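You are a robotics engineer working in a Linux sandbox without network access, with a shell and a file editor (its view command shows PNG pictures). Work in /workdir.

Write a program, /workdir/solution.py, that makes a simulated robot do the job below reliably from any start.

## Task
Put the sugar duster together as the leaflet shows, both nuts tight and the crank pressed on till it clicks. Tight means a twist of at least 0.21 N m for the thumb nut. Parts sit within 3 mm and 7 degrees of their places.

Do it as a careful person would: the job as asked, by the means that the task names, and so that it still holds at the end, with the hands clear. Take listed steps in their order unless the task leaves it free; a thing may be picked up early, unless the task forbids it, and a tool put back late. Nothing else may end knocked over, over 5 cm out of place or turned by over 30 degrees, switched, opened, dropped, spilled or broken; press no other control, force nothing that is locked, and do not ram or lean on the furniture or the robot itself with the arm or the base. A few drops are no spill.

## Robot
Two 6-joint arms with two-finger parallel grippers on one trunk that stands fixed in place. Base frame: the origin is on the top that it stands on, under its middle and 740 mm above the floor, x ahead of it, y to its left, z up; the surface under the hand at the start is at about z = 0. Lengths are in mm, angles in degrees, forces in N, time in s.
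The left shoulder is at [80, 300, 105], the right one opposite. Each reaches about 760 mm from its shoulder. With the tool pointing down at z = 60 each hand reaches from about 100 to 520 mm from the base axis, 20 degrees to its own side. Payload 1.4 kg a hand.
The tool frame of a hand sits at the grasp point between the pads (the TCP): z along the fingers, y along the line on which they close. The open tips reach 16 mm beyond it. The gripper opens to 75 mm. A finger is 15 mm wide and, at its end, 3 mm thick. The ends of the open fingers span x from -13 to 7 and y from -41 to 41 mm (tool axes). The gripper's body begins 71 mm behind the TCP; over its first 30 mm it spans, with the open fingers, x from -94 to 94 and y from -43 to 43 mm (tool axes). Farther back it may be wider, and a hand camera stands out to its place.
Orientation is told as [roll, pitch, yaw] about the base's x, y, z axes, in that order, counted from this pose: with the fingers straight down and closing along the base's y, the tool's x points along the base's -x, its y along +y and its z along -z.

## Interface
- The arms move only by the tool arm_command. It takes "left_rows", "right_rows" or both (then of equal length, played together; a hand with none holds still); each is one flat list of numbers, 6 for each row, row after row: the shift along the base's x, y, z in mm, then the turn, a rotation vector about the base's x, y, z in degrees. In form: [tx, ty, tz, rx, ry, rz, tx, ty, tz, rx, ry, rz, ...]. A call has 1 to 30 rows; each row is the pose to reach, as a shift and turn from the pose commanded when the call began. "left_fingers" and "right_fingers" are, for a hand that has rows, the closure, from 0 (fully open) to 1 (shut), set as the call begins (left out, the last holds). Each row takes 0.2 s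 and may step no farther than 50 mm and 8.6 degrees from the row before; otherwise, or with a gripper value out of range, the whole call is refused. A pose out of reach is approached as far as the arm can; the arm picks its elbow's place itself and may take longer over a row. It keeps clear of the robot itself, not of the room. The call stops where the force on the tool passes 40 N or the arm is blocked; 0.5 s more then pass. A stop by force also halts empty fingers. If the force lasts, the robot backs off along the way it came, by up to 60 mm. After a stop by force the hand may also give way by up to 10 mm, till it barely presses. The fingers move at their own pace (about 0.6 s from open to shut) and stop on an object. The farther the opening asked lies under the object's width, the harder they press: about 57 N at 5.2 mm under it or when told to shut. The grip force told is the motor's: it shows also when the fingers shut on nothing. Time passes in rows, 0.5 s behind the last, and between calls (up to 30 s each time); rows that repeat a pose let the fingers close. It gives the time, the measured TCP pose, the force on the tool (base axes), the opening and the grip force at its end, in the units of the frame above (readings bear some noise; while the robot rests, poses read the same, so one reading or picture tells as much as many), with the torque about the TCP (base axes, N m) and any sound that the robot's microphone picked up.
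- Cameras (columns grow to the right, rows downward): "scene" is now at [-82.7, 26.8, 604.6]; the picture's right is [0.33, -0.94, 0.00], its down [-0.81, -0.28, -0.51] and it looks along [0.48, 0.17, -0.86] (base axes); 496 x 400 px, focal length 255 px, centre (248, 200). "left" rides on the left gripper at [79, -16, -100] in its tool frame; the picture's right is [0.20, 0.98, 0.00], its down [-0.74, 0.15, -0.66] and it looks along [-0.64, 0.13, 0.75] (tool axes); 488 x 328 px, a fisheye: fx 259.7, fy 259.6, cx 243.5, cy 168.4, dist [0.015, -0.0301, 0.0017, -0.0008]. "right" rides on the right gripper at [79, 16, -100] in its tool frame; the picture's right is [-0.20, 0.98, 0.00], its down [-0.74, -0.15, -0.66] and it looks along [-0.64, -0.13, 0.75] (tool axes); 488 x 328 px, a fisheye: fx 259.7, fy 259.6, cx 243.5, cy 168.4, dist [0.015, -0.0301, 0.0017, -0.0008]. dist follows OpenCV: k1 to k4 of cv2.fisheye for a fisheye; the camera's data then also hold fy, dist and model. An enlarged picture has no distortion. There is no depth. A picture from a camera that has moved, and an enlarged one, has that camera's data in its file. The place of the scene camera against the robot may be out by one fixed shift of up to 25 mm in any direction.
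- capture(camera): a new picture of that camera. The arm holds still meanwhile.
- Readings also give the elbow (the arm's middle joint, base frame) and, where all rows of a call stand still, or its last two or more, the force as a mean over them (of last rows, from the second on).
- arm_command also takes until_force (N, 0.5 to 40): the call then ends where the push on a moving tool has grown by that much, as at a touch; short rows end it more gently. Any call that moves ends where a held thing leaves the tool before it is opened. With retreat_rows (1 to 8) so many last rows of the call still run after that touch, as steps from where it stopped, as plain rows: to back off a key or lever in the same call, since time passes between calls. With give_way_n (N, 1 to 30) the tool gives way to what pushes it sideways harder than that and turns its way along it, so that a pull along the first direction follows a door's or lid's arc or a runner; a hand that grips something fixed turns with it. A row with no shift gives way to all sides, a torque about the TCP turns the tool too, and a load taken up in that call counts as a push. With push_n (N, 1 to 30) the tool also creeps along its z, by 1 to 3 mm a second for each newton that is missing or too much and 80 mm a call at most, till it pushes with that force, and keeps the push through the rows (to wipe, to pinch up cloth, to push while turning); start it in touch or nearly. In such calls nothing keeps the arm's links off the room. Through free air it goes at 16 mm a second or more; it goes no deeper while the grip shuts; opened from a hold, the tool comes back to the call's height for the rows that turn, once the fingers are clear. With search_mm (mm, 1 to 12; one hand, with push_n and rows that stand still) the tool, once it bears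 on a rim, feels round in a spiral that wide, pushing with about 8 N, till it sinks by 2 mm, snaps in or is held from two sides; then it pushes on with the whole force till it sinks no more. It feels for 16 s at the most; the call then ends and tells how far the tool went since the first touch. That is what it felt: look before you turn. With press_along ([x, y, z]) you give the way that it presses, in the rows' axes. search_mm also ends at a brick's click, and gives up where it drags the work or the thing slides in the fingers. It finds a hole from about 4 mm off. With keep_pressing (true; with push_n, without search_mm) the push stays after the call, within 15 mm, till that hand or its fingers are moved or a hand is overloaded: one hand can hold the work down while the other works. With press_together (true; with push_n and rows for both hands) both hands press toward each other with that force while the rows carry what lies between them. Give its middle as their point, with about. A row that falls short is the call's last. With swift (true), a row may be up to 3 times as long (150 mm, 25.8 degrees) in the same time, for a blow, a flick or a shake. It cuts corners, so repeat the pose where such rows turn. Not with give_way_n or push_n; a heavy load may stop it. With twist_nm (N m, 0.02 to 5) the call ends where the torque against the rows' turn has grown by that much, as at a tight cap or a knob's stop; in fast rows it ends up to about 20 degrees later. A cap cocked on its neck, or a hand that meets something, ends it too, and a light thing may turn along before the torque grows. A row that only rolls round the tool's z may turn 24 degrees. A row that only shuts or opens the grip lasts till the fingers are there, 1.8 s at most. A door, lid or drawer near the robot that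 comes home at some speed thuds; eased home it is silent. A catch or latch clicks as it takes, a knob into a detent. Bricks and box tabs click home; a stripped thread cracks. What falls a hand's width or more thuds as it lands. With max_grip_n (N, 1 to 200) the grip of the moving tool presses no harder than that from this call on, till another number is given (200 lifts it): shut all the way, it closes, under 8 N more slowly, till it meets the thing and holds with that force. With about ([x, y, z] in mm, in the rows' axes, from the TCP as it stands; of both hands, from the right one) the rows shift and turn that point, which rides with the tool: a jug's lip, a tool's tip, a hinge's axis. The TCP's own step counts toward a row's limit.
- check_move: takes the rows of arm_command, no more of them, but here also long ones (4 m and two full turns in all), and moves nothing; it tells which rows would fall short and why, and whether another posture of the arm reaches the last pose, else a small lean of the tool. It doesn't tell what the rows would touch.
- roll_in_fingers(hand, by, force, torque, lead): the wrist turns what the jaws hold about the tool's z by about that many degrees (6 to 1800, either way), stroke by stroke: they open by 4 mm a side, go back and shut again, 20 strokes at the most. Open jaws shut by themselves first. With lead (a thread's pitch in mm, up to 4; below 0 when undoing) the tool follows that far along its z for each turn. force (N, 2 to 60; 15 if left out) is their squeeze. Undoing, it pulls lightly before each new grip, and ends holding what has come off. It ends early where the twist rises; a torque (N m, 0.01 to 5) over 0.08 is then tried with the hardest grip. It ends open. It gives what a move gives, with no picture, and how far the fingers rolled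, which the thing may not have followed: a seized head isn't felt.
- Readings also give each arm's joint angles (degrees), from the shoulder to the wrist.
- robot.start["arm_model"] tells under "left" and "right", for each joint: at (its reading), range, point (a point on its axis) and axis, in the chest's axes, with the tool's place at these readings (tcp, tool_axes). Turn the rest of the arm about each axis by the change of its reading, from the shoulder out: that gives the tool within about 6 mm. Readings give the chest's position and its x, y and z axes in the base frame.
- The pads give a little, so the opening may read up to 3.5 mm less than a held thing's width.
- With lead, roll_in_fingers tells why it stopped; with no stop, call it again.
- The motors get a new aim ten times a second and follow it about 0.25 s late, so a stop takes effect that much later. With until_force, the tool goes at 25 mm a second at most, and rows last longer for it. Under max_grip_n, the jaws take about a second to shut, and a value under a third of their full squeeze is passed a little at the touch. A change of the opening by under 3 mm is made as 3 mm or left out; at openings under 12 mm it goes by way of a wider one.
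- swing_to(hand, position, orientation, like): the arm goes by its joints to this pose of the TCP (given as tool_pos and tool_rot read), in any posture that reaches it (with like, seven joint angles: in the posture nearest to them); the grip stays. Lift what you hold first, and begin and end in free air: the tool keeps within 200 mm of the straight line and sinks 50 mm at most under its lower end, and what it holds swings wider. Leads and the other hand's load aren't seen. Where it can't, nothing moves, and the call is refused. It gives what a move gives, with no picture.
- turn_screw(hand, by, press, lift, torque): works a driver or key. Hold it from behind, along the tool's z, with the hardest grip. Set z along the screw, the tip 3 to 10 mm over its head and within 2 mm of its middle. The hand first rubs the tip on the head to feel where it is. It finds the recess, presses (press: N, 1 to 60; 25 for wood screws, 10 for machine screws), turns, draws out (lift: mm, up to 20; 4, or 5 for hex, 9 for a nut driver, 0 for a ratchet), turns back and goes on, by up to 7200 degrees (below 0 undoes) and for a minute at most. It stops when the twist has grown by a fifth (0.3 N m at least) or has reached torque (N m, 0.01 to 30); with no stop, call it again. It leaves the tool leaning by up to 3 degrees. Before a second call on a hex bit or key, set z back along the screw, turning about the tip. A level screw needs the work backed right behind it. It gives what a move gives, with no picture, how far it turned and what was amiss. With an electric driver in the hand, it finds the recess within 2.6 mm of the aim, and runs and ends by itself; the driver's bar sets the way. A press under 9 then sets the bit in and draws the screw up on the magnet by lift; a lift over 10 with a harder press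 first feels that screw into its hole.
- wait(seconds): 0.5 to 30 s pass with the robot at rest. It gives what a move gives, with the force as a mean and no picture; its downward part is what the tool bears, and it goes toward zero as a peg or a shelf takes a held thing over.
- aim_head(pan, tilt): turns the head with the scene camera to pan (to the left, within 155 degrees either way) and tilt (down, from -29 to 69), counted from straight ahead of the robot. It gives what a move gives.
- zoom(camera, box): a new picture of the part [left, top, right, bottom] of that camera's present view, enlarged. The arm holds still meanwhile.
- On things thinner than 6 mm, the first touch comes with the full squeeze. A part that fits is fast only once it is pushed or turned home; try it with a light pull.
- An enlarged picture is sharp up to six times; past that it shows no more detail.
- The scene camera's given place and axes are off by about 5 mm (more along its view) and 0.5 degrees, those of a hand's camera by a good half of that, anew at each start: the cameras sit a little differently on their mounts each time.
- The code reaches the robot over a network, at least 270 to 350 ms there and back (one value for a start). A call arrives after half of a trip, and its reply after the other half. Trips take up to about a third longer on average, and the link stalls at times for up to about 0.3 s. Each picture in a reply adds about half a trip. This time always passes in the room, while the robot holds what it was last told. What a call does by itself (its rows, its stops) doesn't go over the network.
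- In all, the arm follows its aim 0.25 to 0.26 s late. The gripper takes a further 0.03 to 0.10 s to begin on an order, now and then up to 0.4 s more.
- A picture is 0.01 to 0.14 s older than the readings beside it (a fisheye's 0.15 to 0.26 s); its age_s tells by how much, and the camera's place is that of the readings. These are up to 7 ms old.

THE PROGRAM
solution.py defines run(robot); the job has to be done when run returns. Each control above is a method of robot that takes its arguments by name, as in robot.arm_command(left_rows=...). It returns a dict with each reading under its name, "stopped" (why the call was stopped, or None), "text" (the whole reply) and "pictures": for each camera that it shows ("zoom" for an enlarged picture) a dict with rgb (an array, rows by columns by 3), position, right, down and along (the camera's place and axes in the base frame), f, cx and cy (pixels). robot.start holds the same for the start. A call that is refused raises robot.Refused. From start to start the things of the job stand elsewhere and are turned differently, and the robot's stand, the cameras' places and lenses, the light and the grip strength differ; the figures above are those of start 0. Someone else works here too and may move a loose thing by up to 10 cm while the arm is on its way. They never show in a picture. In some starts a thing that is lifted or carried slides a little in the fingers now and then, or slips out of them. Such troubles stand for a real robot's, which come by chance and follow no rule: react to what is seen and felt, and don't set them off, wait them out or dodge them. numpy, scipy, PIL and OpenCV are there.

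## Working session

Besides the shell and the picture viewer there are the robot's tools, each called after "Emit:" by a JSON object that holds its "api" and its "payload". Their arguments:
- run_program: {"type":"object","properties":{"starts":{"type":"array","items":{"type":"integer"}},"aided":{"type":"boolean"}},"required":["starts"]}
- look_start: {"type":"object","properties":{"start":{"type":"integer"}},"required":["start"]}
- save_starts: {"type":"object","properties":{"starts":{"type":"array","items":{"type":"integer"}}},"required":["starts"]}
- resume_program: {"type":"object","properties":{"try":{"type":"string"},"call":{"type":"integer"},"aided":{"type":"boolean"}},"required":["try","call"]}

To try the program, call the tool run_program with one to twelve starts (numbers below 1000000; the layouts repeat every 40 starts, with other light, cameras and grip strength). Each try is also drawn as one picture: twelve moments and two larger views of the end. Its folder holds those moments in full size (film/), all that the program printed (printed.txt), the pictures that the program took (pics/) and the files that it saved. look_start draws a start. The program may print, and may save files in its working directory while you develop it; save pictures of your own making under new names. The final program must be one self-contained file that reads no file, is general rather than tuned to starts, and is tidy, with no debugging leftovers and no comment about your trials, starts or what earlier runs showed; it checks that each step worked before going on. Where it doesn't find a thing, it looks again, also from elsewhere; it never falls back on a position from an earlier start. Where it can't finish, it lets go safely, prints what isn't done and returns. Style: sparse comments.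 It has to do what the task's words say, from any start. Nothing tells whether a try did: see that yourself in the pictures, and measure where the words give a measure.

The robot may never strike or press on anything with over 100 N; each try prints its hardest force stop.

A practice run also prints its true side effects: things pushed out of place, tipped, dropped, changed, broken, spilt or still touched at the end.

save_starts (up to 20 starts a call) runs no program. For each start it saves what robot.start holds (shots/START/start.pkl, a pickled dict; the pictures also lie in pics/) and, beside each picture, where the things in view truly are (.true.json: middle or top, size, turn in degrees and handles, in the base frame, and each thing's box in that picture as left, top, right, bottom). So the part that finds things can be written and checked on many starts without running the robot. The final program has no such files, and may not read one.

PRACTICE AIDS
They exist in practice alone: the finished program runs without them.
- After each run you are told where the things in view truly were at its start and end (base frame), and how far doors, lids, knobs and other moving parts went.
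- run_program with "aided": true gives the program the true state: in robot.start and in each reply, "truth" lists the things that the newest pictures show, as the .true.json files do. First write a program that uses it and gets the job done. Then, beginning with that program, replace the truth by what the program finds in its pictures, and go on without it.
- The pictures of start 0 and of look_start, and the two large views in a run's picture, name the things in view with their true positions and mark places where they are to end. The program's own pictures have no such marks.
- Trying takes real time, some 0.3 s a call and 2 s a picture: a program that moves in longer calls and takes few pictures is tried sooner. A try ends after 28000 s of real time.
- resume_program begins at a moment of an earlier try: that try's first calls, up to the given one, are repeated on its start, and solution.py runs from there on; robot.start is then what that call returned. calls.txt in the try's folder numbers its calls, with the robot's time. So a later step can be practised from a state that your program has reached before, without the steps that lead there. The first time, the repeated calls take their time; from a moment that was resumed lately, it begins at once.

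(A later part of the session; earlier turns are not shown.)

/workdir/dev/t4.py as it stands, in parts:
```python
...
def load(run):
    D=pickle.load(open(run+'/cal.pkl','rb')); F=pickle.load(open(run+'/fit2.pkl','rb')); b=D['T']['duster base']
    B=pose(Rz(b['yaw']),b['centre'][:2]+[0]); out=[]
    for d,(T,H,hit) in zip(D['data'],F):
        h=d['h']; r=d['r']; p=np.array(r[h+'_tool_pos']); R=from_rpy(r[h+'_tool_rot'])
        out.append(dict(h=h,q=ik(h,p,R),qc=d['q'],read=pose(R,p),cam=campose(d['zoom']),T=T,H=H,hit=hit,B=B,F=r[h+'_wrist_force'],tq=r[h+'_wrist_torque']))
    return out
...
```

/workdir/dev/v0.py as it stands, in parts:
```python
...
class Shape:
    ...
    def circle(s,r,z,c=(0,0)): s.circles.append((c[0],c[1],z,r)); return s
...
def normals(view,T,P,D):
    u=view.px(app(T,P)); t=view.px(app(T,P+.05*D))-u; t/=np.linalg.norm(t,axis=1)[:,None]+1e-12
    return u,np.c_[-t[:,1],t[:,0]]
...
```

View /workdir/m1.png

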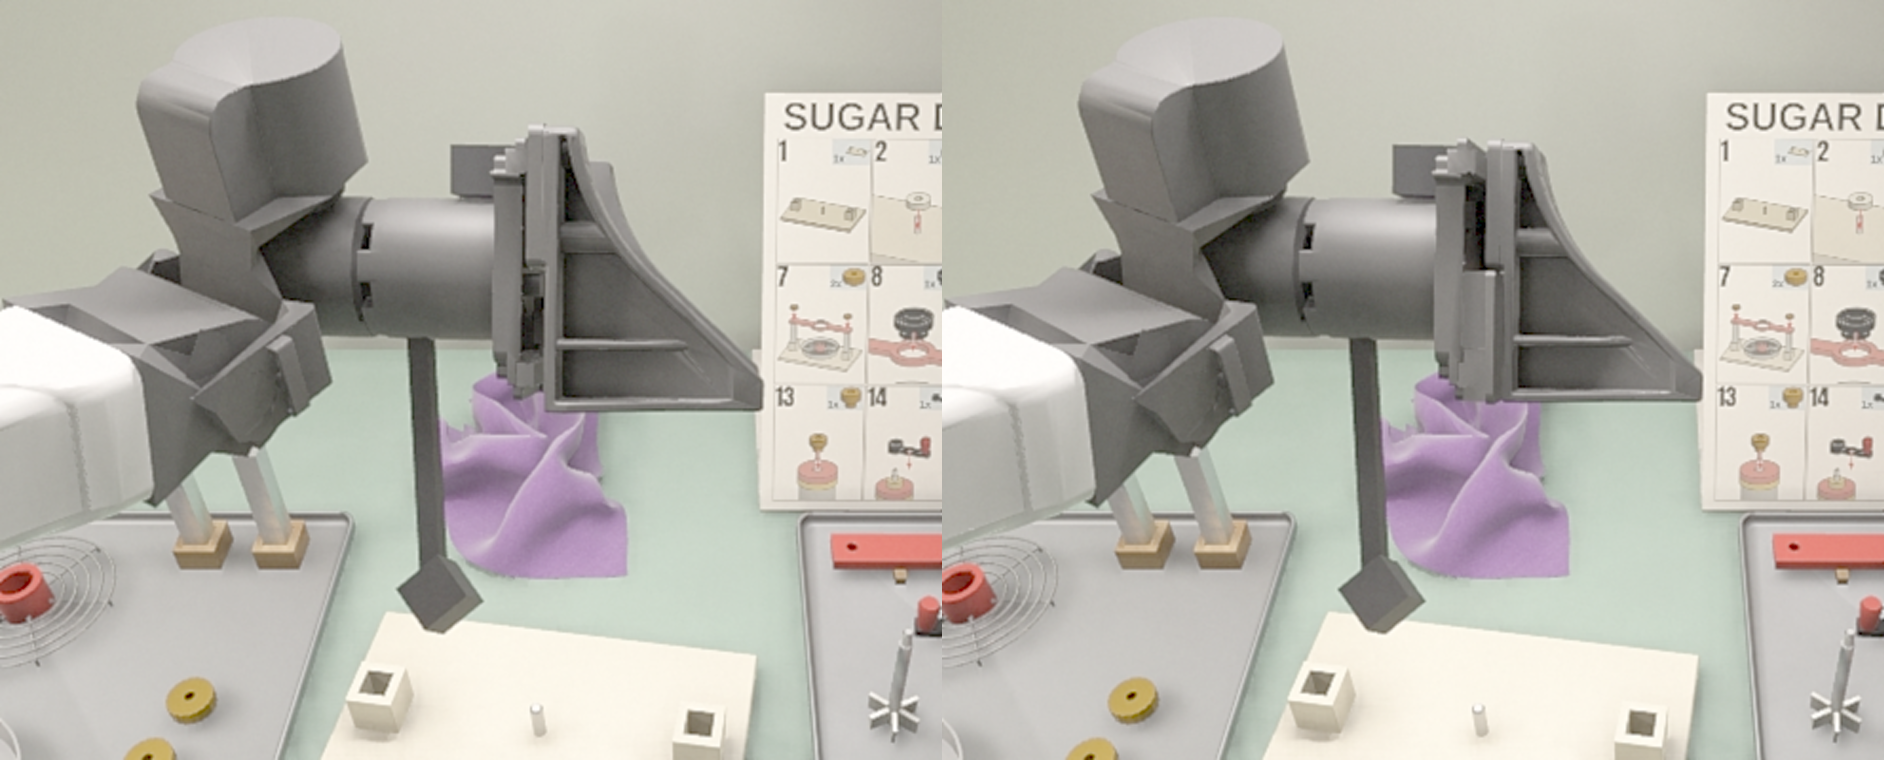

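```bash
mkdir -p /workdir/src; cd /workdir/src; cat > a_math.py <<'E'
"""Assembles the sugar duster in the order of its leaflet. Lengths are in mm, angles in degrees."""
import itertools
from dataclasses import dataclass, field

import cv2
import numpy as np
from scipy.spatial import ConvexHull
from scipy.spatial.transform import Rotation

norm = np.linalg.norm


class Trouble(Exception):
    """A step did not work out."""


# ---------------------------------------------------------------- poses

def turn(axis, angle):
    c, s = np.cos(np.radians(angle)), np.sin(np.radians(angle))
    i, j = (axis + 1) % 3, (axis + 2) % 3
    R = np.eye(3)
    R[i, i], R[i, j], R[j, i], R[j, j] = c, -s, s, c
    return R


def pose(p=(0, 0, 0), R=np.eye(3)):
    T = np.eye(4)
    T[:3, :3], T[:3, 3] = R, p
    return T


def upright(x, y, z, yaw=0):
    return pose((x, y, z), turn(2, yaw))


def raised(T, height):
    return pose((0, 0, height)) @ T


def inv(T):
    return pose(-T[:3, :3].T @ T[:3, 3], T[:3, :3].T)


def apply(T, P):
    return np.asarray(P, float) @ T[:3, :3].T + T[:3, 3]


def expm(x):
    return pose(x[:3], cv2.Rodrigues(np.radians(x[3:], dtype=float))[0])


def logm(T):
    return np.r_[T[:3, 3], Rotation.from_matrix(T[:3, :3]).as_rotvec(degrees=True)]


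def yaw_of(T):
    return np.degrees(np.arctan2(T[1, 0] - T[0, 1], T[0, 0] + T[1, 1]))


def lean_of(T):
    return np.degrees(np.arccos(np.clip(T[2, 2], -1, 1)))


def wrap(angle, period=360):
    return (angle + period / 2) % period - period / 2


def spread(*sigmas):
    return np.diag(np.square(sigmas, dtype=float))


def axes(right, down, along):
    U, _, V = np.linalg.svd(np.array([right, down, along]).T)
    return U @ V


E
cat > b_shape.py <<'E'
# ---------------------------------------------------------------- shapes

class Cylinder:
    def __init__(self, r, z0, z1, at=(0, 0)):
        self.r, self.z0, self.z1, self.at = r, z0, z1, np.array(at)

    def span(self, P, D):
        Q = P[:, :2] - self.at
        a, b = (D[:, :2] ** 2).sum(1) + 1e-12, (Q * D[:, :2]).sum(1)
        w = np.sqrt(np.maximum(b * b - a * ((Q * Q).sum(1) - self.r ** 2), 0))
        t = (np.array([self.z0, self.z1]) - P[:, 2:]) / (D[:, 2:] + 1e-12)
        return np.maximum((-b - w) / a, t.min(1)), np.minimum((-b + w) / a, t.max(1))

    def distance(self, P):
        side = np.hypot(P[:, 0] - self.at[0], P[:, 1] - self.at[1]) - self.r
        end = np.maximum(self.z0 - P[:, 2], P[:, 2] - self.z1)
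        return np.where((side > 0) & (end > 0), np.hypot(side, end), np.maximum(side, end))


class Hull:
    def __init__(self, corners):
        planes = np.unique(ConvexHull(corners).equations.round(6), axis=0)
        self.normals, self.offsets = planes[:, :3], planes[:, 3]

    def span(self, P, D):
        rate = D @ self.normals.T + 1e-12
        t = -(P @ self.normals.T + self.offsets) / rate
        return np.where(rate < 0, t, -1e9).max(1), np.where(rate > 0, t, 1e9).min(1)

    def distance(self, P):
        return (P @ self.normals.T + self.offsets).max(1)


def corners(hx, hy, z, at=(0, 0), yaw=0):
    return (np.array([[-hx, -hy, z], [hx, -hy, z], [hx, hy, z], [-hx, hy, z]]) + [*at, 0]) @ turn(2, yaw).T


def block(hx, hy, z0, z1, at=(0, 0), yaw=0):
    return Hull(np.r_[corners(hx, hy, z0, at, yaw), corners(hx, hy, z1, at, yaw)])


class Shape:
    """Solids that block sight and motion, and the edges that show in a picture."""

    def __init__(self):
        self.solids, self.lines, self.circles, self.cones = [], [], [], []

    def solid(self, body, hole=None):
        self.solids.append((body, hole))
        return self

    def tube(self, r, z0, z1, bore=0, at=(0, 0)):
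        return self.solid(Cylinder(r, z0, z1, at), Cylinder(bore, z0 - 99, z1 + 99, at) if bore else None)

    def lathe(self, *profile, at=(0, 0)):
        """Edges of a turned face, given as (radius, height) pairs; it has a contour where it rises."""
        self.circles += [(*at, z, r) for r, z in profile]
        self.cones += [(*at, *a, *b) for a, b in zip(profile, profile[1:]) if b[1] - a[1] > 2]
        return self

    def loop(self, points):
        self.lines += zip(points, np.roll(points, 1, 0))
        return self

    def box(self, hx, hy, z0, z1, at=(0, 0), yaw=0, bore=0):
        low, high = corners(hx, hy, z0, at, yaw), corners(hx, hy, z1, at, yaw)
        self.lines += zip(low, high)
        if bore:
            self.loop(corners(bore, bore, z1, at, yaw))
        hole = block(bore, bore, z0 - 99, z1 + 99, at, yaw) if bore else None
        return self.loop(high).solid(Hull(np.r_[low, high]), hole)

    def outline(self, eye, step):
        """Points along the edges as seen from the eye, and the edges' directions there."""
        lines, P, D = list(self.lines), [], []
        for x, y, r0, z0, r1, z1 in self.cones:
            level = r0 + (r1 - r0) * (eye[2] - z0) / (z1 - z0)
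            half = np.arccos(np.clip(level / (np.hypot(eye[0] - x, eye[1] - y) + 1e-9), -1, 1))
            for a in np.arctan2(eye[1] - y, eye[0] - x) + np.array([-half, half]):
                lines.append([np.array([x + r * np.cos(a), y + r * np.sin(a), z]) for r, z in ((r0, z0), (r1, z1))])
        for a, b in lines:
            n = max(2, int(norm(b - a) / step))
            P.append(a + (b - a) * (np.arange(n)[:, None] + .5) / n)
            D.append(np.tile((b - a) / norm(b - a), (n, 1)))
        for x, y, z, r in self.circles:
            t = np.linspace(0, 2 * np.pi, max(8, int(2 * np.pi * r / step)), endpoint=False)
            P.append(np.c_[x + r * np.cos(t), y + r * np.sin(t), z + 0 * t])
            D.append(np.c_[-np.sin(t), np.cos(t), 0 * t])
        return np.vstack(P), np.vstack(D)

    def hides(self, eye, P):
        reach = norm(eye - P, axis=1)
        D = (eye - P) / reach[:, None]
        hidden = np.zeros(len(P), bool)
        for body, hole in self.solids:
            a, b = body.span(P, D)
            a, b = np.maximum(a, 0), np.minimum(b, reach)
            depth = b - a
            if hole:
                c, d = hole.span(P, D)
                depth -= np.maximum(0, np.minimum(b, d) - np.maximum(a, c))
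            hidden |= depth > .4
        return hidden

    def distance(self, P):
        return np.min([np.maximum(body.distance(P), -hole.distance(P)) if hole else body.distance(P)
                       for body, hole in self.solids], axis=0)


E
cat > c_vision.py <<'E'
# ---------------------------------------------------------------- fitting shapes to pictures

class View:
    """A pinhole picture, taken from the camera pose T."""

    def __init__(self, picture, T):
        self.rgb, self.f, self.T = np.asarray(picture['rgb']), picture['f'], T
        self.centre = np.array([picture['cx'], picture['cy']]) - .5
        self.size = np.array(self.rgb.shape[1::-1])
        self.image = cv2.GaussianBlur(np.sqrt(self.rgb.astype(np.float32) * 160 + 800), (0, 0), .8)
        self.gx = cv2.Sobel(self.image, -1, 1, 0, scale=1 / 8)
        self.gy = cv2.Sobel(self.image, -1, 0, 1, scale=1 / 8)
        self.maps = None

    def pixels(self, P):
        C = (P - self.T[:3, 3]) @ self.T[:3, :3]
        return C[..., :2] / np.maximum(C[..., 2:], 1) * self.f + self.centre

    def inside(self, u, border=3):
        return ((u > border) & (u < self.size - 1 - border)).all(-1)

    def across(self, P, D):
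        u = self.pixels(P)
        t = self.pixels(P + .05 * D) - u
        return u, np.c_[-t[:, 1], t[:, 0]] / (norm(t, axis=1)[:, None] + 1e-12)

    def edge_maps(self):
        """Distance to the nearest edge, for each of eight edge directions."""
        if self.maps is None:
            angle, strength = slopes(self.gx, self.gy)
            dx, dy = ((16 * strength * f(angle)).astype(np.int16) for f in (np.cos, np.sin))
            edge = cv2.Canny(dx, dy, 20, 40, L2gradient=True) > 0
            alike = [edge & (np.abs(np.cos(angle - k * np.pi / 8)) > .94) for k in range(8)]
            self.maps = np.array([cv2.distanceTransform((~a).astype(np.uint8), cv2.DIST_L2, 3) for a in alike])
        return self.maps

    def edges_near(self, u, n, reach):
        """Offsets along n and strengths of the three best edges at each point."""
        steps = np.arange(-reach - 1, reach + 1.01, .5)
        X, Y = ((u[:, i, None] + n[:, i, None] * steps).astype(np.float32) for i in (0, 1))
        gx, gy = (cv2.remap(g, X, Y, cv2.INTER_CUBIC) for g in (self.gx, self.gy))
        nx, ny = n[:, 0, None, None], n[:, 1, None, None]
        a, along = np.sqrt(((gx * nx + gy * ny) ** 2).mean(2)), np.sqrt(((gy * nx - gx * ny) ** 2).mean(2))
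        m = a[:, 1:-1]
        peak = np.where((m > a[:, :-2]) & (m >= a[:, 2:]) & (m > .8) & (along[:, 1:-1] < .5 * m + .2), m, 0)
        i, k = np.arange(len(u))[:, None], np.argsort(-peak, axis=1)[:, :3]
        bend = np.minimum(a[i, k] - 2 * a[i, k + 1] + a[i, k + 2], -1e-6)
        return np.where(peak[i, k] > 0, steps[k + 1] + .25 * (a[i, k] - a[i, k + 2]) / bend, 1e3), peak[i, k]


def slopes(gx, gy):
    xx, yy, xy = (gx * gx).mean(2), (gy * gy).mean(2), (gx * gy).mean(2)
    return .5 * np.arctan2(2 * xy, xx - yy), np.sqrt((xx + yy) / 2 + np.hypot((xx - yy) / 2, xy))


@dataclass
class Match:
    T: np.ndarray
    share: float = 0.
    count: int = 0
    information: np.ndarray = None


class Fit:
    """Finds the pose T of a rigid group of (shape, pose in the group) behind (shape, world pose) covers."""

    def __init__(self, view, group, T, cov, covers=()):
        self.view, self.group, self.prior, self.cov, self.covers = view, group, T, cov, list(covers)
        self.weight = np.linalg.inv(cov)

    def visible(self, T, spacing):
        eye = self.view.T[:3, 3]
        step = spacing * norm(eye - T[:3, 3]) / self.view.f
        parts = [(shape.outline(apply(inv(T @ S), eye), step), S) for shape, S in self.group]
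        P = np.vstack([apply(S, p) for (p, _), S in parts])
        D = np.vstack([d @ S[:3, :3].T for (_, d), S in parts])
        W = apply(T, P)
        keep = np.flatnonzero(self.view.inside(self.view.pixels(W)))
        for shape, S in [(shape, T @ S) for shape, S in self.group] + self.covers:
            S = inv(S)
            keep = keep[~shape.hides(apply(S, eye), apply(S, W[keep]))]
        return P[keep], D[keep]

    def search(self, seed):
        T, view, rng = self.prior, self.view, np.random.default_rng(seed)
        P, D = self.visible(T, 5)
        if len(P) < 12:
            return T
        some = rng.permutation(len(P))[:160]
        P, D = P[some], D[some]
        n = view.across(apply(T, P), D @ T[:3, :3].T)[1]
        way = np.round(np.arctan2(n[:, 1], n[:, 0]) * 8 / np.pi).astype(int) % 8
        best, cov = np.zeros((1, 6)), self.cov
        for cap in (24, 14, 9, 6, 4, 3):
            X = np.r_[best, rng.multivariate_normal(best[:10].mean(0), cov, 1200 if len(best) == 1 else 400)]
            R = T[:3, :3] @ Rotation.from_rotvec(X[:, 3:], degrees=True).as_matrix()
            u = view.pixels(P @ R.transpose(0, 2, 1) + apply(T, X[:, :3])[:, None])
            shown = view.inside(u, 0)
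            u = np.where(shown[..., None], u + .5, 0).astype(int)
            miss = np.where(shown, np.minimum(view.edge_maps()[way, u[..., 1], u[..., 0]] / cap, 1), .7)
            best = X[np.argsort(miss.mean(1) + .002 * ((X @ self.weight) * X).sum(1))[:24]]
            cov = 1.3 * np.cov(best.T) + 1e-3 * self.cov
        return T @ expm(best[0])

    def refine(self, T):
        view = self.view
        for reach, sigma in ((6, 3), (4, 1.5), (3, .8), (2, .6)):
            P, D = self.visible(T, 4)
            if len(P) < 12:
                return Match(T)
            u, n = view.across(apply(T, P), D @ T[:3, :3].T)
            offsets, strengths = view.edges_near(u, n, reach)
            rows = np.arange(len(P))
            for _ in range(4):
                E = offsets - ((view.pixels(apply(T, P)) - u) * n).sum(1)[:, None]
                W = np.minimum(strengths / 4, 1) / (1 + (E / sigma) ** 2) ** 2
                e, w = E[rows, W.argmax(1)], .2 * W.max(1)
                S = inv(view.T) @ T
                C = apply(S, P)
                g = np.c_[n, -(n * C[:, :2]).sum(1) / C[:, 2]] * view.f / C[:, 2:] @ S[:3, :3]
                J = np.c_[g, np.radians(np.cross(P, g))]
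                H = (J.T * w) @ J
                T = T @ expm(np.linalg.solve(H + self.weight, (J.T * w) @ e + self.weight @ logm(inv(T) @ self.prior)))
        return Match(T, np.mean(np.abs(e) < 1), len(P), H)

    def best(self, enough=.75, tries=3):
        found = []
        for seed in range(tries):
            found.append(self.refine(self.search(seed)))
            if found[-1].share > enough:
                break
        return max(found, key=lambda match: match.share * min(match.count, 40))


E
cat > e_arm.py <<'E'
# ---------------------------------------------------------------- the arms

DOWN = np.diag([-1., 1, -1])
LOWEST, HIGHEST = np.array([-148, -88, 22, -88, 2, -118]), np.array([173, 118, 175, 88, 178, 118])
STIFFNESS = np.radians([80, 80, 80, 10, 10, 10])  # N m per degree
SLIDING = np.array([.33, 1.15, .65, .65, .7, .5])  # lag of a joint that moves
STICKING = np.array([.55, 1.6, .95, .85, .95, .8])  # lag at which it breaks loose
BENDING = np.array([0, .035, .1, .26, 1.4, 0])  # degrees per N m between motor and link
# Unknown at the start: the joints' zeros, the place of the arm's root and that of its camera.
ARM_ERRORS = np.array([1.5, .8, 1, 3.5, 3, 3.5, 10, 6, 4, .5, .7, .01, 1.8, 1.8, 1.8, .25, .25, .25])
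TIP = np.array([.5, 0, 16])


def tool_axes(azimuth, tilt):
    return turn(2, azimuth) @ turn(1, -tilt) @ DOWN


def finger(side, growth=0):
    rings = ((16, -5, 3), (-40, -62, 19), (-62, -97, 25))
    return np.array([(x, side * y, z + growth) for z, back, thick in rings
                     for x in (back - growth, 6.5 + growth) for y in (-growth / 2, thick + growth)])


FINGERS = {side: Shape().solid(Hull(finger(side, 1.5))) for side in (-1, 1)}


class Arm:
    """One arm. Joint angles q are as read; poses T are true ones, by way of the fitted errors."""

    def __init__(self, robot, hand):
        self.robot, self.hand = robot, hand
        s = self.side = 1 if hand == 'left' else -1
        self.root = pose((60, 300 * s, 0))
        self.mount = pose((78.3, -16.2 * s, -99.6),
                          axes([.203 * s, .979, 0], [-.739, .153 * s, -.656], [-.643, .133 * s, .755]))
        self.lens = robot.start['pictures'][hand]
        self.errors, self.sag, self.way = np.zeros(len(ARM_ERRORS)), np.zeros(6), np.zeros(6)
        self.note(robot.start)
        self.aim = self.q

    def chain(self, q):
        s = self.side
        A = turn(2, -s * q[0])
        B, C, D = (A @ turn(1, a) for a in (q[1], q[1] + q[2] - 90, q[1] + q[2] + q[3] - 180))
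        E = D @ turn(0, s * (q[4] - 90))
        F = E @ turn(2, s * q[5])
        points = np.cumsum([self.root[:3, 3] + [0, 0, 105], 20 * A[:, 0], 264 * B[:, 2], C @ [245, 0, 60],
                            -74 * D[:, 2], np.zeros(3)], axis=0)
        hinges = np.array([-s * A[:, 2], A[:, 1], A[:, 1], A[:, 1], s * D[:, 0], s * E[:, 2]])
        return pose(points[5] + F @ [-44.05, 0, -166.27], F @ DOWN), points, hinges

    def solve(self, T):
        s, F = self.side, T[:3, :3] @ DOWN
        wrist = T[:3, 3] + F @ [44.05, 0, 166.27] - self.root[:3, 3] - [0, 0, 105]
        heading = np.degrees(np.arctan2(wrist[1], wrist[0]))
        G = turn(2, -heading) @ F
        pitch, forearm = np.arctan2(G[0, 2], G[2, 2]), np.hypot(245, 60)
        x, z = np.hypot(*wrist[:2]) - 20 + 74 * np.sin(pitch), wrist[2] + 74 * np.cos(pitch)
        bend = np.arccos(np.clip((x * x + z * z - 264 ** 2 - forearm ** 2) / (2 * 264 * forearm), -1, 1))
        q2 = np.arctan2(x, z) - np.arctan2(forearm * np.sin(bend), 264 + forearm * np.cos(bend))
        q3 = bend + np.arctan2(60, 245)
        return np.degrees([np.radians(-s * heading), q2, q3, pitch + np.pi - q2 - q3,
                           np.pi / 2 - s * np.arcsin(np.clip(G[1, 2], -1, 1)), s * np.arctan2(G[1, 0], G[1, 1])])

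    def droop(self, q):
        T, P, hinges = self.chain(q)
        centres = np.r_[(P[:4] + P[1:5]) / 2, [P[4], P[4] + 70 * T[:3, 2]]]
        masses = np.array([0, 1, 1, .4, .4, .7])
        levers = np.array([masses[j:] @ (centres[j:] - P[j]) for j in range(6)])
        return BENDING * 9.81e-3 * (levers[:, 0] * hinges[:, 1] - levers[:, 1] * hinges[:, 0])

    def tool(self, q=None, errors=None):
        q, errors = self.q if q is None else q, self.errors if errors is None else errors
        return self.root @ expm(errors[6:12]) @ inv(self.root) @ self.chain(q + errors[:6] + self.droop(q))[0]

    def camera(self, q=None, errors=None):
        return self.tool(q, errors) @ self.mount @ expm((self.errors if errors is None else errors)[12:])

    def joints(self, T, exact=True):
        q = self.solve(self.root @ inv(self.root @ expm(self.errors[6:12])) @ T) - self.errors[:6]
        return q - self.droop(q) if exact else q

    def leeway(self, q):
        return min((q - LOWEST).min(), (HIGHEST - q).min())

    def note(self, reply):
        R = Rotation.from_euler('xyz', reply[self.hand + '_tool_rot'], degrees=True).as_matrix() @ DOWN
        self.q = self.solve(pose(reply[self.hand + '_tool_pos'], R))
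        self.opening, self.reply = reply[self.hand + '_opening'], reply
        self.force = np.array(reply[self.hand + '_wrist_force'])
        self.torque = np.array(reply[self.hand + '_wrist_torque'])

    def swing(self, q):
        T = self.chain(q)[0]
        angles = Rotation.from_matrix(T[:3, :3] @ DOWN).as_euler('xyz', degrees=True)
        self.note(self.robot.swing_to(hand=self.hand, position=T[:3, 3].tolist(), orientation=angles.tolist(),
                                      like=np.insert(q, 2, 0).tolist()))
        self.aim = self.q if self.reply['stopped'] else q

    def send(self, aims, opening=None, **options):
        """Commands the joint angles one row each, with more rows where a step is too long."""
        path = [self.aim]
        for q in aims:
            step = logm(inv(self.chain(path[-1])[0]) @ self.chain(q)[0])
            n = 1 + int(max(norm(step[:3]) / 44, norm(step[3:]) / 7.6))
            path += list(np.linspace(path[-1], q, n + 1)[1:])
        if opening is not None:
            options[self.hand + '_fingers'] = float(np.clip(1 - opening / 75, 0, 1))
        for i in range(1, len(path), 30):
            start, rows = self.chain(self.aim)[0], []
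            for q in path[i:i + 30]:
                T = self.chain(q)[0]
                rows += [*(T - start)[:3, 3].tolist(), *logm(T @ inv(start))[3:].tolist()]
            self.note(self.robot.arm_command(**{self.hand + '_rows': rows}, **options))
            self.aim = self.q if self.reply['stopped'] else q
            if self.reply['stopped']:
                raise Trouble(f"the {self.hand} arm stopped: {self.reply['stopped']}")

    def follow(self, path, hold=1, learn=True, **options):
        """Moves through the joint angles, leading each joint by its friction lag."""
        aims, last, moved = [], self.q, np.zeros(6)
        for q in path:
            moved = np.where((q - last) * moved < 0, 0, moved) + q - last
            self.way, last = np.where(np.abs(moved) > .15, np.sign(moved), self.way), q
            aims.append(q + self.sag + SLIDING * self.way)
        self.send(aims + aims[-1:] * hold, **options)
        if learn:
            self.sag += np.where(np.abs(moved) > 1, np.clip(last - self.q, -.6, .6) * .7, 0)

    def slide(self, T, pace=8, **options):
        """Moves the tool in a straight line, by the pace in each row."""
        start = self.tool()
        step = logm(inv(start) @ T)
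        n = 1 + int(max(norm(step[:3]), 5 * norm(step[3:])) / pace)
        self.follow([self.joints(start @ expm(step * (i + 1) / n)) for i in range(n)], **options)

    def settle(self, T, tolerance=.3, tries=4):
        """Brings every joint to rest from the side from which it will go on downward."""
        q = self.joints(T)
        self.way = np.where(self.joints(raised(T, -8)) > q, 1., -1)
        self.way[[0, 4, 5]] = 1
        for _ in range(tries):
            aim, back = q + self.sag + SLIDING * self.way, q + self.sag - (STICKING + .4) * self.way
            self.send([back, *np.linspace(back, aim, 4), aim])
            self.sag += np.clip(q - self.q, -1, 1)
            miss = (self.tool() - T)[:3, 3]
            if norm(miss * [1, 1, .3]) < tolerance:
                break
        return miss

    def grip(self, opening, **options):
        self.send([self.aim] * 2, opening=opening, **options)

    def fingers(self):
        T = self.tool()
        return [(shape, T @ pose((0, side * self.opening / 2, 0))) for side, shape in FINGERS.items()]

    def look(self, points, border=.06):
        """An enlarged picture that takes in the points."""
        T, lens = self.camera(), self.lens
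        C = apply(inv(T), points)
        u = np.clip(C[:, :2] / np.maximum(C[:, 2:], 1), [-1.2, -1.15], [1.2, 1.15])
        middle, half = (u.min(0) + u.max(0)) / 2, np.ptp(u, axis=0).max() / 2 + border
        ends = middle + [[-half, 0], [half, 0]]
        ends *= (np.arctan(norm(ends, axis=1)) / norm(ends, axis=1))[:, None]
        (left, a), (right, b) = np.clip(ends * lens['f'] + [lens['cx'], lens['cy']], 0, [488, 326])
        box = [int(min(left, 448)), int((a + b) / 2), int(max(right, 40)), int((a + b) / 2) + 2]
        return View(self.robot.zoom(camera=self.hand, box=box)['pictures']['zoom'], T)


E
```

```text
(no output)
```

```bash
cd /workdir/src; python3 - <<'E'
s=open('c_vision.py').read()
s=s.replace("np.sqrt(self.rgb.astype(np.float32) * 160 + 800)","self.rgb.astype(np.float32)").replace("cv2.Canny(dx, dy, 20, 40,","cv2.Canny(dx, dy, 30, 60,").replace("(m > .8) & (along[:, 1:-1] < .5 * m + .2)","(m > 1.2) & (along[:, 1:-1] < .5 * m + .3)").replace("strengths / 4","strengths / 6")
open('c_vision.py','w').write(s)
E
cat > d_parts.py <<'E'
# ---------------------------------------------------------------- the kit

@dataclass
class Grip:
    """The fingers close on this width round a point of the part, their lowest corner at its height."""
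    at: tuple
    width: float
    azimuths: tuple = (0,)

    def tool(self, azimuth, tilt):
        x = .5 + tilt / 12
        T = pose(np.add(self.at, [0, 0, (6.5 - x) * np.sin(np.radians(tilt))]), tool_axes(azimuth, tilt))
        return T @ pose((-x, 0, -16))


@dataclass
class Kind:
    """A sort of part. Its frame is under the middle of its foot; a symmetry of 0 means round."""
    name: str
    shape: Shape
    radius: float
    height: float
    grips: list = field(default_factory=list)
    symmetry: float = 0


@dataclass(eq=False)
class Thing:
    kind: Kind
    T: np.ndarray

    def item(self):
        return self.kind.shape, self.T

    def box(self, border=0):
        r = self.kind.radius + border
        t = np.radians(np.arange(0, 360, 45))
        return apply(self.T, [(r * np.cos(a), r * np.sin(a), z) for a in t for z in (0, self.kind.height)])


SPAN = 98


def base_shape():
    shape = Shape().solid(block(125, 75, 0, 14)).loop(corners(124.7, 74.65, 13.4))
    shape.tube(4, 14, 38).lathe((4, 14), (4, 37), (3, 38))
    for x in (-SPAN, SPAN):
        shape.box(13.85, 13.85, 14, 44, (x, 0), bore=8.3)
    return shape


def ring_shape(r=15, bore=4.4):
    return Shape().tube(r, 0, 10, bore).lathe((r, 0), (r, 10), (bore, 10), (bore, 0))


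def pan_shape(r=66, rim=64.5, foot=60, floor=2, hub=8.5, top=7, h=24, neck=22.5, inner=58.5):
    return (Shape().tube(foot, 0, floor).tube(r - 3, 0, h, rim - 3).tube(hub, 0, h)
            .lathe((r, h), (rim, h), (inner, floor), (hub, floor), (hub, neck), (top, h)))


def grid_shape(hub=14, bore=9.5, low=5, r=56.2, z=5):
    return (Shape().tube(hub, low, 26, bore).lathe((hub, low), (hub, 26), (bore, 26))
            .lathe((r + .8, z), (r - .8, z)).solid(Cylinder(57, z - .1, z + .1), Cylinder(55, -9, 99)))


def column_shape(half=8, shoulder=104, stud=3, h=124):
    return Shape().box(half, half, 0, shoulder).tube(stud, shoulder, h).lathe((stud, shoulder), (stud, h))


def bridge_shape(r=31, bore=22, half=13, length=112, hole=3.5):
    shape = Shape().tube(r, 0, 10, bore).lathe((r, 0), (r, 10), (bore, 10), (bore, 0))
    for s in (-1, 1):
        shape.box((length - 27) / 2, half, 0, 10, (s * (length + 27) / 2, 0)).lathe((hole, 10), at=(s * SPAN, 0))
    return shape


def nut_shape(r=13.7, bore=3.2):
    return Shape().tube(r, 0, 14, bore).lathe((r, 0), (r, 14), (bore, 14))


def collar_shape(r=28, cup=24.3, floor=18, bore=16, spigot=21.7, under=12):
    return (Shape().tube(spigot, 0, under, bore).tube(r, under, floor, bore).tube(r, floor, 30, cup)
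            .lathe((spigot, 1), (spigot, under), (r, under), (r, 30), (cup, 30), (cup, floor), (bore, floor)))


def tube_shape(r=24, bore=21.3):
    return Shape().tube(r, 0, 52, bore).lathe((r, 0), (r, 52), (bore, 52), (bore, 0))


def cup_shape(r=27, bore=17.7, body=21, under=45):
    return (Shape().tube(body, 0, under, bore).tube(r, under, 55, bore)
            .lathe((body, 1), (body, under), (r, under), (r, 55), (bore, 55)))


def paddle_shape(r=17, fin=16, half=1.2, shaft=4, shoulder=79, tip=3):
    shape = Shape().tube(shaft, 0, shoulder).tube(tip, shoulder, 89)
    shape.lathe((shaft, fin), (shaft, shoulder), (tip, shoulder), (tip, 88))
    for yaw in range(0, 360, 60):
        shape.box((r - 4) / 2, half, 0, fin, ((r + 4) / 2, 0), yaw)
    return shape


def lid_shape(r=27, bore=7.3, spigot=17.4, under=6):
    return (Shape().tube(spigot, 0, under, bore).tube(r, under, 16, bore)
            .lathe((spigot, 1), (spigot, under), (r, under), (r, 16), (bore, 16)))


def bush_shape(r=12, bore=4.3, spigot=7, under=10):
    return (Shape().tube(spigot, 0, under, bore).tube(r, under, 20, bore)
            .lathe((spigot, 1), (spigot, under), (r, under), (r, 20), (bore, 20)))


def crank_shape(hub=11, neck=16, top=9.5, h=18, throw=45, knob=7, cap=5, half=5, arm=6, end=53):
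    return (Shape().tube(hub, 0, h).lathe((hub, 0), (hub, neck), (top, h))
            .box((end - 9) / 2, half, 0, arm, ((end + 9) / 2, 0))
            .tube(knob, arm, 28, at=(throw, 0)).lathe((knob, arm), (knob, 27), (cap, 30), at=(throw, 0)))


def tray_shape(hx, hy):
    shape = Shape().solid(block(hx, hy, 0, 4)).solid(block(hx, hy, 0, 13), block(hx - 7, hy - 7, -9, 99))
    return shape.loop(corners(hx - 2, hy - 2, 13))


ASKEW = (0, -20, 20, -40, 40, 180, 160, 200, 140, 220)
BASE = Kind('base', base_shape(), 146, 44, symmetry=180)
RING = Kind('bearing ring', ring_shape(), 15, 10, [Grip((0, 0, 2), 30)])
PAN = Kind('catch pan', pan_shape(), 66, 24, [Grip((0, 0, 6), 17)])
GRID = Kind('wire grid', grid_shape(), 57, 26, [Grip((0, 0, 10), 28)])
COLUMN = Kind('column', column_shape(), 12, 124, [Grip((0, 0, 78), 16)], 90)
BRIDGE = Kind('bridge', bridge_shape(), 113, 10, [Grip((0, 0, -1), 62, ASKEW[:5])], 180)
NUT = Kind('thumb nut', nut_shape(), 14, 14, [Grip((0, 0, 2.5), 28)])
COLLAR = Kind('spout collar', collar_shape(), 28, 30, [Grip((0, 0, 14), 56)])
TUBE = Kind('hopper tube', tube_shape(), 24, 52, [Grip((0, 0, 28), 48)])
CUP = Kind('sieve cup', cup_shape(), 27, 55, [Grip((0, 0, 42), 54)])
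PADDLE = Kind('paddle', paddle_shape(), 17, 89, [Grip((0, 0, 60), 8)])
LID = Kind('lid', lid_shape(), 27, 16, [Grip((0, 0, 7.5), 54)])
BUSH = Kind('bush', bush_shape(), 12, 20, [Grip((0, 0, 11.5), 24)])
CRANK = Kind('crank', crank_shape(), 53, 30, [Grip((0, 0, 3), 22, ASKEW)], 360)

HOLDER = Kind('holder', Shape().box(15, 15, 0, 20, bore=9), 21, 20, symmetry=90)
HOPPER_TRAY = Kind('tray', tray_shape(135, 160), 210, 13)
PAN_TRAY = Kind('tray', tray_shape(145, 160), 216, 13)
LEAFLET = Kind('leaflet', Shape().solid(Hull([(x, y, z) for y in (-230, 230) for x, z in ((150, 0), (215, 280), (500, 0), (500, 280))])), 550, 280)
POST = Kind('post', Shape().tube(50, 0, 700), 50, 700)
SHOULDER = Kind('shoulder', Shape().tube(52, 0, 150).solid(block(38, 102, 0, 21)), 110, 150)


E
cat > g_plan.py <<'E'
# ---------------------------------------------------------------- keeping clear

def finger_points():
    top, points = finger(1), []
    for k in np.linspace(0, 2, 15):
        i = min(int(k ** 1.5 / 2 ** .5), 1)
        ring = top[4 * i:4 * i + 4] + (k ** 1.5 / 2 ** .5 - i) * (top[4 * i + 4:4 * i + 8] - top[4 * i:4 * i + 4])
        for a, b in ((0, 2), (1, 3)):
            points += list(np.linspace(ring[a], ring[b], 2 + int(norm(ring[a] - ring[b]) / 14)))
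    return np.array(points)


FINGER_POINTS = finger_points()
HAND_BALLS = np.array([(x, y, -78, 19) for x in (-80, -56, -32, -8) for y in (-28, 0, 28)]
                      + [(-44, 0, -115, 32), (-44, 0, -160, 36), (-82, 0, -105, 18)])
CAMERA_BALLS = np.array([(86, -17, -109, 19)] + [(x, -12, -115, 9) for x in (-5, 15, 35, 55)])


def balls(arm, q, opening, load=None):
    """The arm, and the points of its load, as rows of centre and radius."""
    T, P, hinges = arm.chain(q + arm.errors[:6])
    fingers = np.c_[FINGER_POINTS + [0, opening / 2, 0], np.zeros(len(FINGER_POINTS))]
    hand = [fingers, fingers * [1, -1, 1, 1], HAND_BALLS, CAMERA_BALLS * [1, arm.side, 1, 1]]
    hand = np.vstack(hand if load is None else hand + [np.c_[load, np.zeros(len(load))]])
    links = [*np.linspace(P[2], P[3], 6), P[4] + 62 * arm.side * hinges[4] + .3 * (P[3] - P[4])]
    centres = np.r_[apply(T, hand[:, :3]), links] + arm.errors[6:9]
    return np.c_[centres, np.r_[hand[:, 3], np.full(len(links), 46)]]


def clearances(sets, things, most=30):
    """The least distance of each set of balls to the table and the things."""
    B = np.array(sets)
    flat = B.reshape(-1, 4)
    gaps = np.minimum(flat[:, 2] - flat[:, 3] + 4, most)
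    for thing in things:
        x, y, z = thing.T[:3, 3]
        reach = thing.kind.radius + (thing.kind.height if lean_of(thing.T) > 10 else 0)
        near = np.flatnonzero((flat[:, 2] - flat[:, 3] < z + max(thing.kind.height, reach * (lean_of(thing.T) > 10)) + most)
                              & (np.hypot(flat[:, 0] - x, flat[:, 1] - y) - flat[:, 3] < reach + most))
        if len(near):
            gap = thing.kind.shape.distance(apply(inv(thing.T), flat[near, :3])) - flat[near, 3]
            gaps[near] = np.minimum(gaps[near], gap)
    return gaps.reshape(B.shape[:2]).min(1)


def route(arm, goal, things, load=None, wanted=16):
    """Joint angles from here to the goal, rising no more than the things ask for."""
    options = []
    for shoulder, elbow in ((0, 0), (-4, -2), (-8, -4), (-14, -5), (-12, -14), (-24, -4), (-24, -18), (-40, 0), (-40, -20)):
        rise = np.array([0, shoulder, elbow, -shoulder - elbow, 0, 0])
        high = [np.clip(q + rise, np.minimum(LOWEST + 4, q), np.maximum(HIGHEST - 4, q)) for q in (arm.q, goal)]
        stops, path = [arm.q, *high, goal], []
        for a, b in zip(stops, stops[1:]):
            n = int(np.ceil(np.abs((b - a) / [3.5, 3.5, 4, 6, 6, 8]).max()))
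            path += list(np.linspace(a, b, n + 1)[1:])
        gaps = clearances([balls(arm, q, arm.opening, load) for q in [arm.q, *path]], things)
        options.append((gaps[1:-1].min(initial=99) - min(wanted, gaps[0] - 1, gaps[-1] - 1), gaps.min(), path))
        if options[-1][0] >= 0:
            break
    _, gap, path = max(options, key=lambda option: option[0])
    return path, gap


E
cat > f_calib.py <<'E'
# ---------------------------------------------------------------- calibration

class Calibration:
    """Fits both arms' errors to their sightings of the base, which stands flat on the table."""

    def __init__(self, arms):
        self.arms, self.sightings, self.places = arms, [], []
        self.x, self.cov = np.zeros(2 * len(ARM_ERRORS)), spread(*ARM_ERRORS, *ARM_ERRORS)

    def base_is_near(self, T):
        self.places.append([*T[:2, 3], yaw_of(T)])
        self.x = np.r_[self.x, self.places[-1]]
        self.solve()

    def base(self):
        return upright(*self.x[-3:-1], 0, self.x[-1])

    def expect(self, arm, q, place):
        """The base as the camera should see it, the unknowns that bear on that, and its slopes by them."""
        n = len(ARM_ERRORS)
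        index = np.r_[n * self.arms.index(arm) + np.arange(n), 2 * n + 3 * place + np.arange(3)]
        seen = [inv(arm.camera(q, v[:n])) @ upright(*v[n:-1], 0, v[-1])
                for v in self.x[index] + np.r_[np.zeros((1, n + 3)), .01 * np.eye(n + 3)]]
        return seen[0], index, np.array([logm(inv(seen[0]) @ T) for T in seen[1:]]).T / .01

    def solve(self):
        centre = np.r_[np.zeros(2 * len(ARM_ERRORS)), np.ravel(self.places)]
        prior = np.r_[ARM_ERRORS, ARM_ERRORS, [18, 18, 2] * len(self.places)] ** -2.
        for _ in range(3):
            H, b = np.diag(prior), prior * (centre - self.x)
            for arm, q, place, T, weight in self.sightings:
                expected, index, J = self.expect(arm, q, place)
                e = logm(inv(expected) @ T)
                H[np.ix_(index, index)] += J.T @ weight @ J
                b[index] += J.T @ weight @ e
            self.cov = np.linalg.inv(H)
            self.x = self.x + self.cov @ b
        for arm, errors in zip(self.arms, self.x[:2 * len(ARM_ERRORS)].reshape(2, -1)):
            arm.errors = errors

    def sight(self, arm, view, covers):
        """Adds the view if the base is found in it where it can be."""
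        place = len(self.places) - 1
        expected, index, J = self.expect(arm, arm.q, place)
        floor = spread(.4, .4, .4, .08, .08, .08)
        cov = J @ self.cov[np.ix_(index, index)] @ J.T + 4 * floor
        match = Fit(view, [(BASE.shape, pose())], view.T @ expected, 2 * cov, covers).best(.8, 6)
        T = inv(view.T) @ match.T
        e = logm(inv(expected) @ T)
        if match.share < .7 or match.count < 150 or e @ np.linalg.solve(cov, e) > 40:
            return False
        weight = np.linalg.inv(np.linalg.inv(match.information + 1e-6 * np.eye(6)) + floor)
        self.sightings.append((arm, arm.q, place, T, weight))
        self.solve()
        return True


E
cd /workdir; cat > build.sh <<'E'
#!/bin/bash
# usage: build.sh [dev files to append]
cd /workdir; cat src/[a-z]_*.py > dev/lib.py; cat dev/lib.py "$@" > solution.py; python3 -m py_compile solution.py
E
chmod +x build.sh; ./build.sh; cd dev; cat > t16.py <<'E'
from lib import *
import pickle,time,types
np.set_printoptions(precision=2,suppress=True,linewidth=150)
for run in ['009_start1','009_start3','009_start4']:
    D=pickle.load(open('../runs/'+run+'/cal.pkl','rb')); st=pickle.load(open('../shots/%s/start.pkl'%run.split('start')[1],'rb'))
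    robot=types.SimpleNamespace(start=st); arms=[Arm(robot,h) for h in ('left','right')]
    cal=Calibration(arms); b=D['T']['duster base']; cal.base_is_near(upright(b['centre'][0]+15,b['centre'][1]-10,0,b['yaw']+1))
    t=time.time()
    for arm in arms:
        ds=[d for d in D['data'] if d['h']==arm.hand]; ok=[]
        for d in ds[:5]:
            arm.note(d['r']); ok.append(cal.sight(arm,View(d['zoom'],arm.camera()),arm.fingers()))
        print(ok,arm.errors)
    print(time.time()-t,cal.x[-3:],b['centre'],b['yaw'])
    for arm in arms:
        E=[]
        for d in [d for d in D['data'] if d['h']==arm.hand][5:]:
            arm.note(d['r']); m=Fit(View(d['zoom'],arm.camera()),[(BASE.shape,pose())],cal.base(),spread(3,3,3,1,1,1),arm.fingers()).best()
            if m.share>.7: E.append(logm(inv(cal.base())@m.T))
        print(len(E),np.sqrt(np.mean(np.square(E),0)))
E
python3 t16.py
```

```text
[True, False, True, True, True] [-0.6   0.02 -0.25 -1.99 -3.06 -2.35  2.07 -0.68  1.35  0.16 -0.38  0.   -0.57  0.93  1.18 -0.15 -0.01  0.03]
[True, True, False, True, True] [-0.01 -0.09 -0.65 -3.44  0.14 -4.15 -2.96  0.41  1.68 -0.08 -0.39 -0.   -1.66  1.08  0.49 -0.07 -0.13 -0.04]
1.6094996929168701 [357.6   88.44 -97.77] [346.0, 91.0, 22.0] -98.0
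19 [0.4  0.24 0.34 0.09 0.13 0.07]
19 [0.32 0.57 0.31 0.11 0.1  0.07]
[True, False, False, True, True] [-0.83  0.2   0.08  1.89 -2.16 -3.99  5.83 -1.04  0.8   0.22 -0.34  0.   -0.64  0.95  1.49 -0.12 -0.03  0.03]
[False, True, True, True, False] [-1.32  0.25  0.23  2.47 -1.92  2.06  1.97 -0.57  0.65 -0.17 -0.18 -0.    0.42 -1.24 -1.69  0.26  0.01 -0.01]
1.3565733432769775 [348.62  99.   -88.66] [353.0, 97.0, 22.0] -89.0
19 [0.64 0.49 0.33 0.12 0.09 0.08]
19 [2.29 1.52 0.86 0.15 0.26 0.14]
[True, True, True, True, True] [-0.75 -0.02 -0.08  1.49 -0.4   4.51  4.57 -0.95  0.78 -0.03 -0.13  0.   -0.26  1.14 -1.9  -0.08  0.08  0.05]
[False, True, False, False, False] [-1.03  0.2   0.2   4.06 -0.44  2.12  5.99 -0.93  0.57  0.02  0.24 -0.   -0.18  0.02 -0.16 -0.    0.01  0.03]
1.5068316459655762 [368.01 -41.14 175.09] [373.0, -40.0, 22.0] 175.0
19 [0.56 0.68 0.71 0.2  0.13 0.12]
19 [1.97 2.34 2.54 0.19 0.52 0.43]
```

```bash
cd /workdir; ls src
cd dev; cat > t17.py <<'E'
from lib import *
import pickle,time,types
from PIL import Image
from dbg import *
np.set_printoptions(precision=2,suppress=True,linewidth=150)
ims=[]
for run in ['009_start1','009_start3','009_start4']:
    D=pickle.load(open('../runs/'+run+'/cal.pkl','rb')); st=pickle.load(open('../shots/%s/start.pkl'%run.split('start')[1],'rb'))
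    robot=types.SimpleNamespace(start=st); arms=[Arm(robot,h) for h in ('left','right')]
    cal=Calibration(arms); b=D['T']['duster base']; cal.base_is_near(upright(b['centre'][0]+15,b['centre'][1]-10,0,b['yaw']+1))
    for arm in arms:
        ds=[d for d in D['data'] if d['h']==arm.hand]
        for d in ds[:5]:
            arm.note(d['r']); ok=cal.sight(arm,View(d['zoom'],arm.camera()),arm.fingers())
            f,m=LAST[-1]
            print(ok,'%.2f %d'%(m.share,m.count),end=' | ')
            if not ok: ims.append(picture(f.view,[(f,m)],1))
        print()
sheet(ims[:8],4)
E
cat > dbg.py <<'E'
import numpy as np, cv2
from PIL import Image
import lib
from lib import *
LAST=[]
_best=lib.Fit.best
def best(self,*a,**k):
    m=_best(self,*a,**k); LAST.append((self,m)); return m
lib.Fit.best=best
def picture(view,fits,scale=2,prior=False):
    im=cv2.resize((255*(view.rgb/255.)**.7).astype(np.uint8),None,fx=scale,fy=scale,interpolation=cv2.INTER_CUBIC)
    for f,m in fits:
        P,D=f.visible(m.T,5)
        if len(P)==0: continue
        u,n=view.across(apply(m.T,P),D@m.T[:3,:3].T); off,_=view.edges_near(u,n,2)
        for p,e in zip(u,np.abs(off).min(1)):
            cv2.circle(im,tuple(np.round(((p+.5)*scale-.5)*16).astype(int)),12,(0,255,0) if e<1 else (255,0,255),-1,cv2.LINE_AA,4)
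    return im
def sheet(ims,cols,out='/workdir/m1.png'):
    h=max(i.shape[0] for i in ims); w=max(i.shape[1] for i in ims); W=np.zeros((h*((len(ims)+cols-1)//cols),w*cols,3),np.uint8)
    for k,i in enumerate(ims): W[k//cols*h:k//cols*h+i.shape[0],k%cols*w:k%cols*w+i.shape[1]]=i
    Image.fromarray(W).save(out)
E
python3 t17.py
```

```text
a_math.py
b_shape.py
c_vision.py
d_parts.py
e_arm.py
f_calib.py
g_plan.py
True 0.92 160 | False 0.91 109 | True 0.86 156 | True 0.89 172 | True 0.91 202 | 
True 0.88 158 | True 0.90 182 | False 0.94 140 | True 0.90 188 | True 0.92 174 | 
True 0.90 164 | False 0.82 78 | False 0.82 148 | True 0.90 156 | True 0.88 222 | 
False 0.87 116 | True 0.90 186 | True 0.87 188 | True 0.85 194 | False 0.89 147 | 
True 0.84 164 | True 0.86 166 | True 0.86 182 | True 0.89 202 | True 0.90 204 | 
False 0.83 124 | True 0.85 155 | False 0.79 107 | False 0.82 143 | False 0.82 122 | 
```

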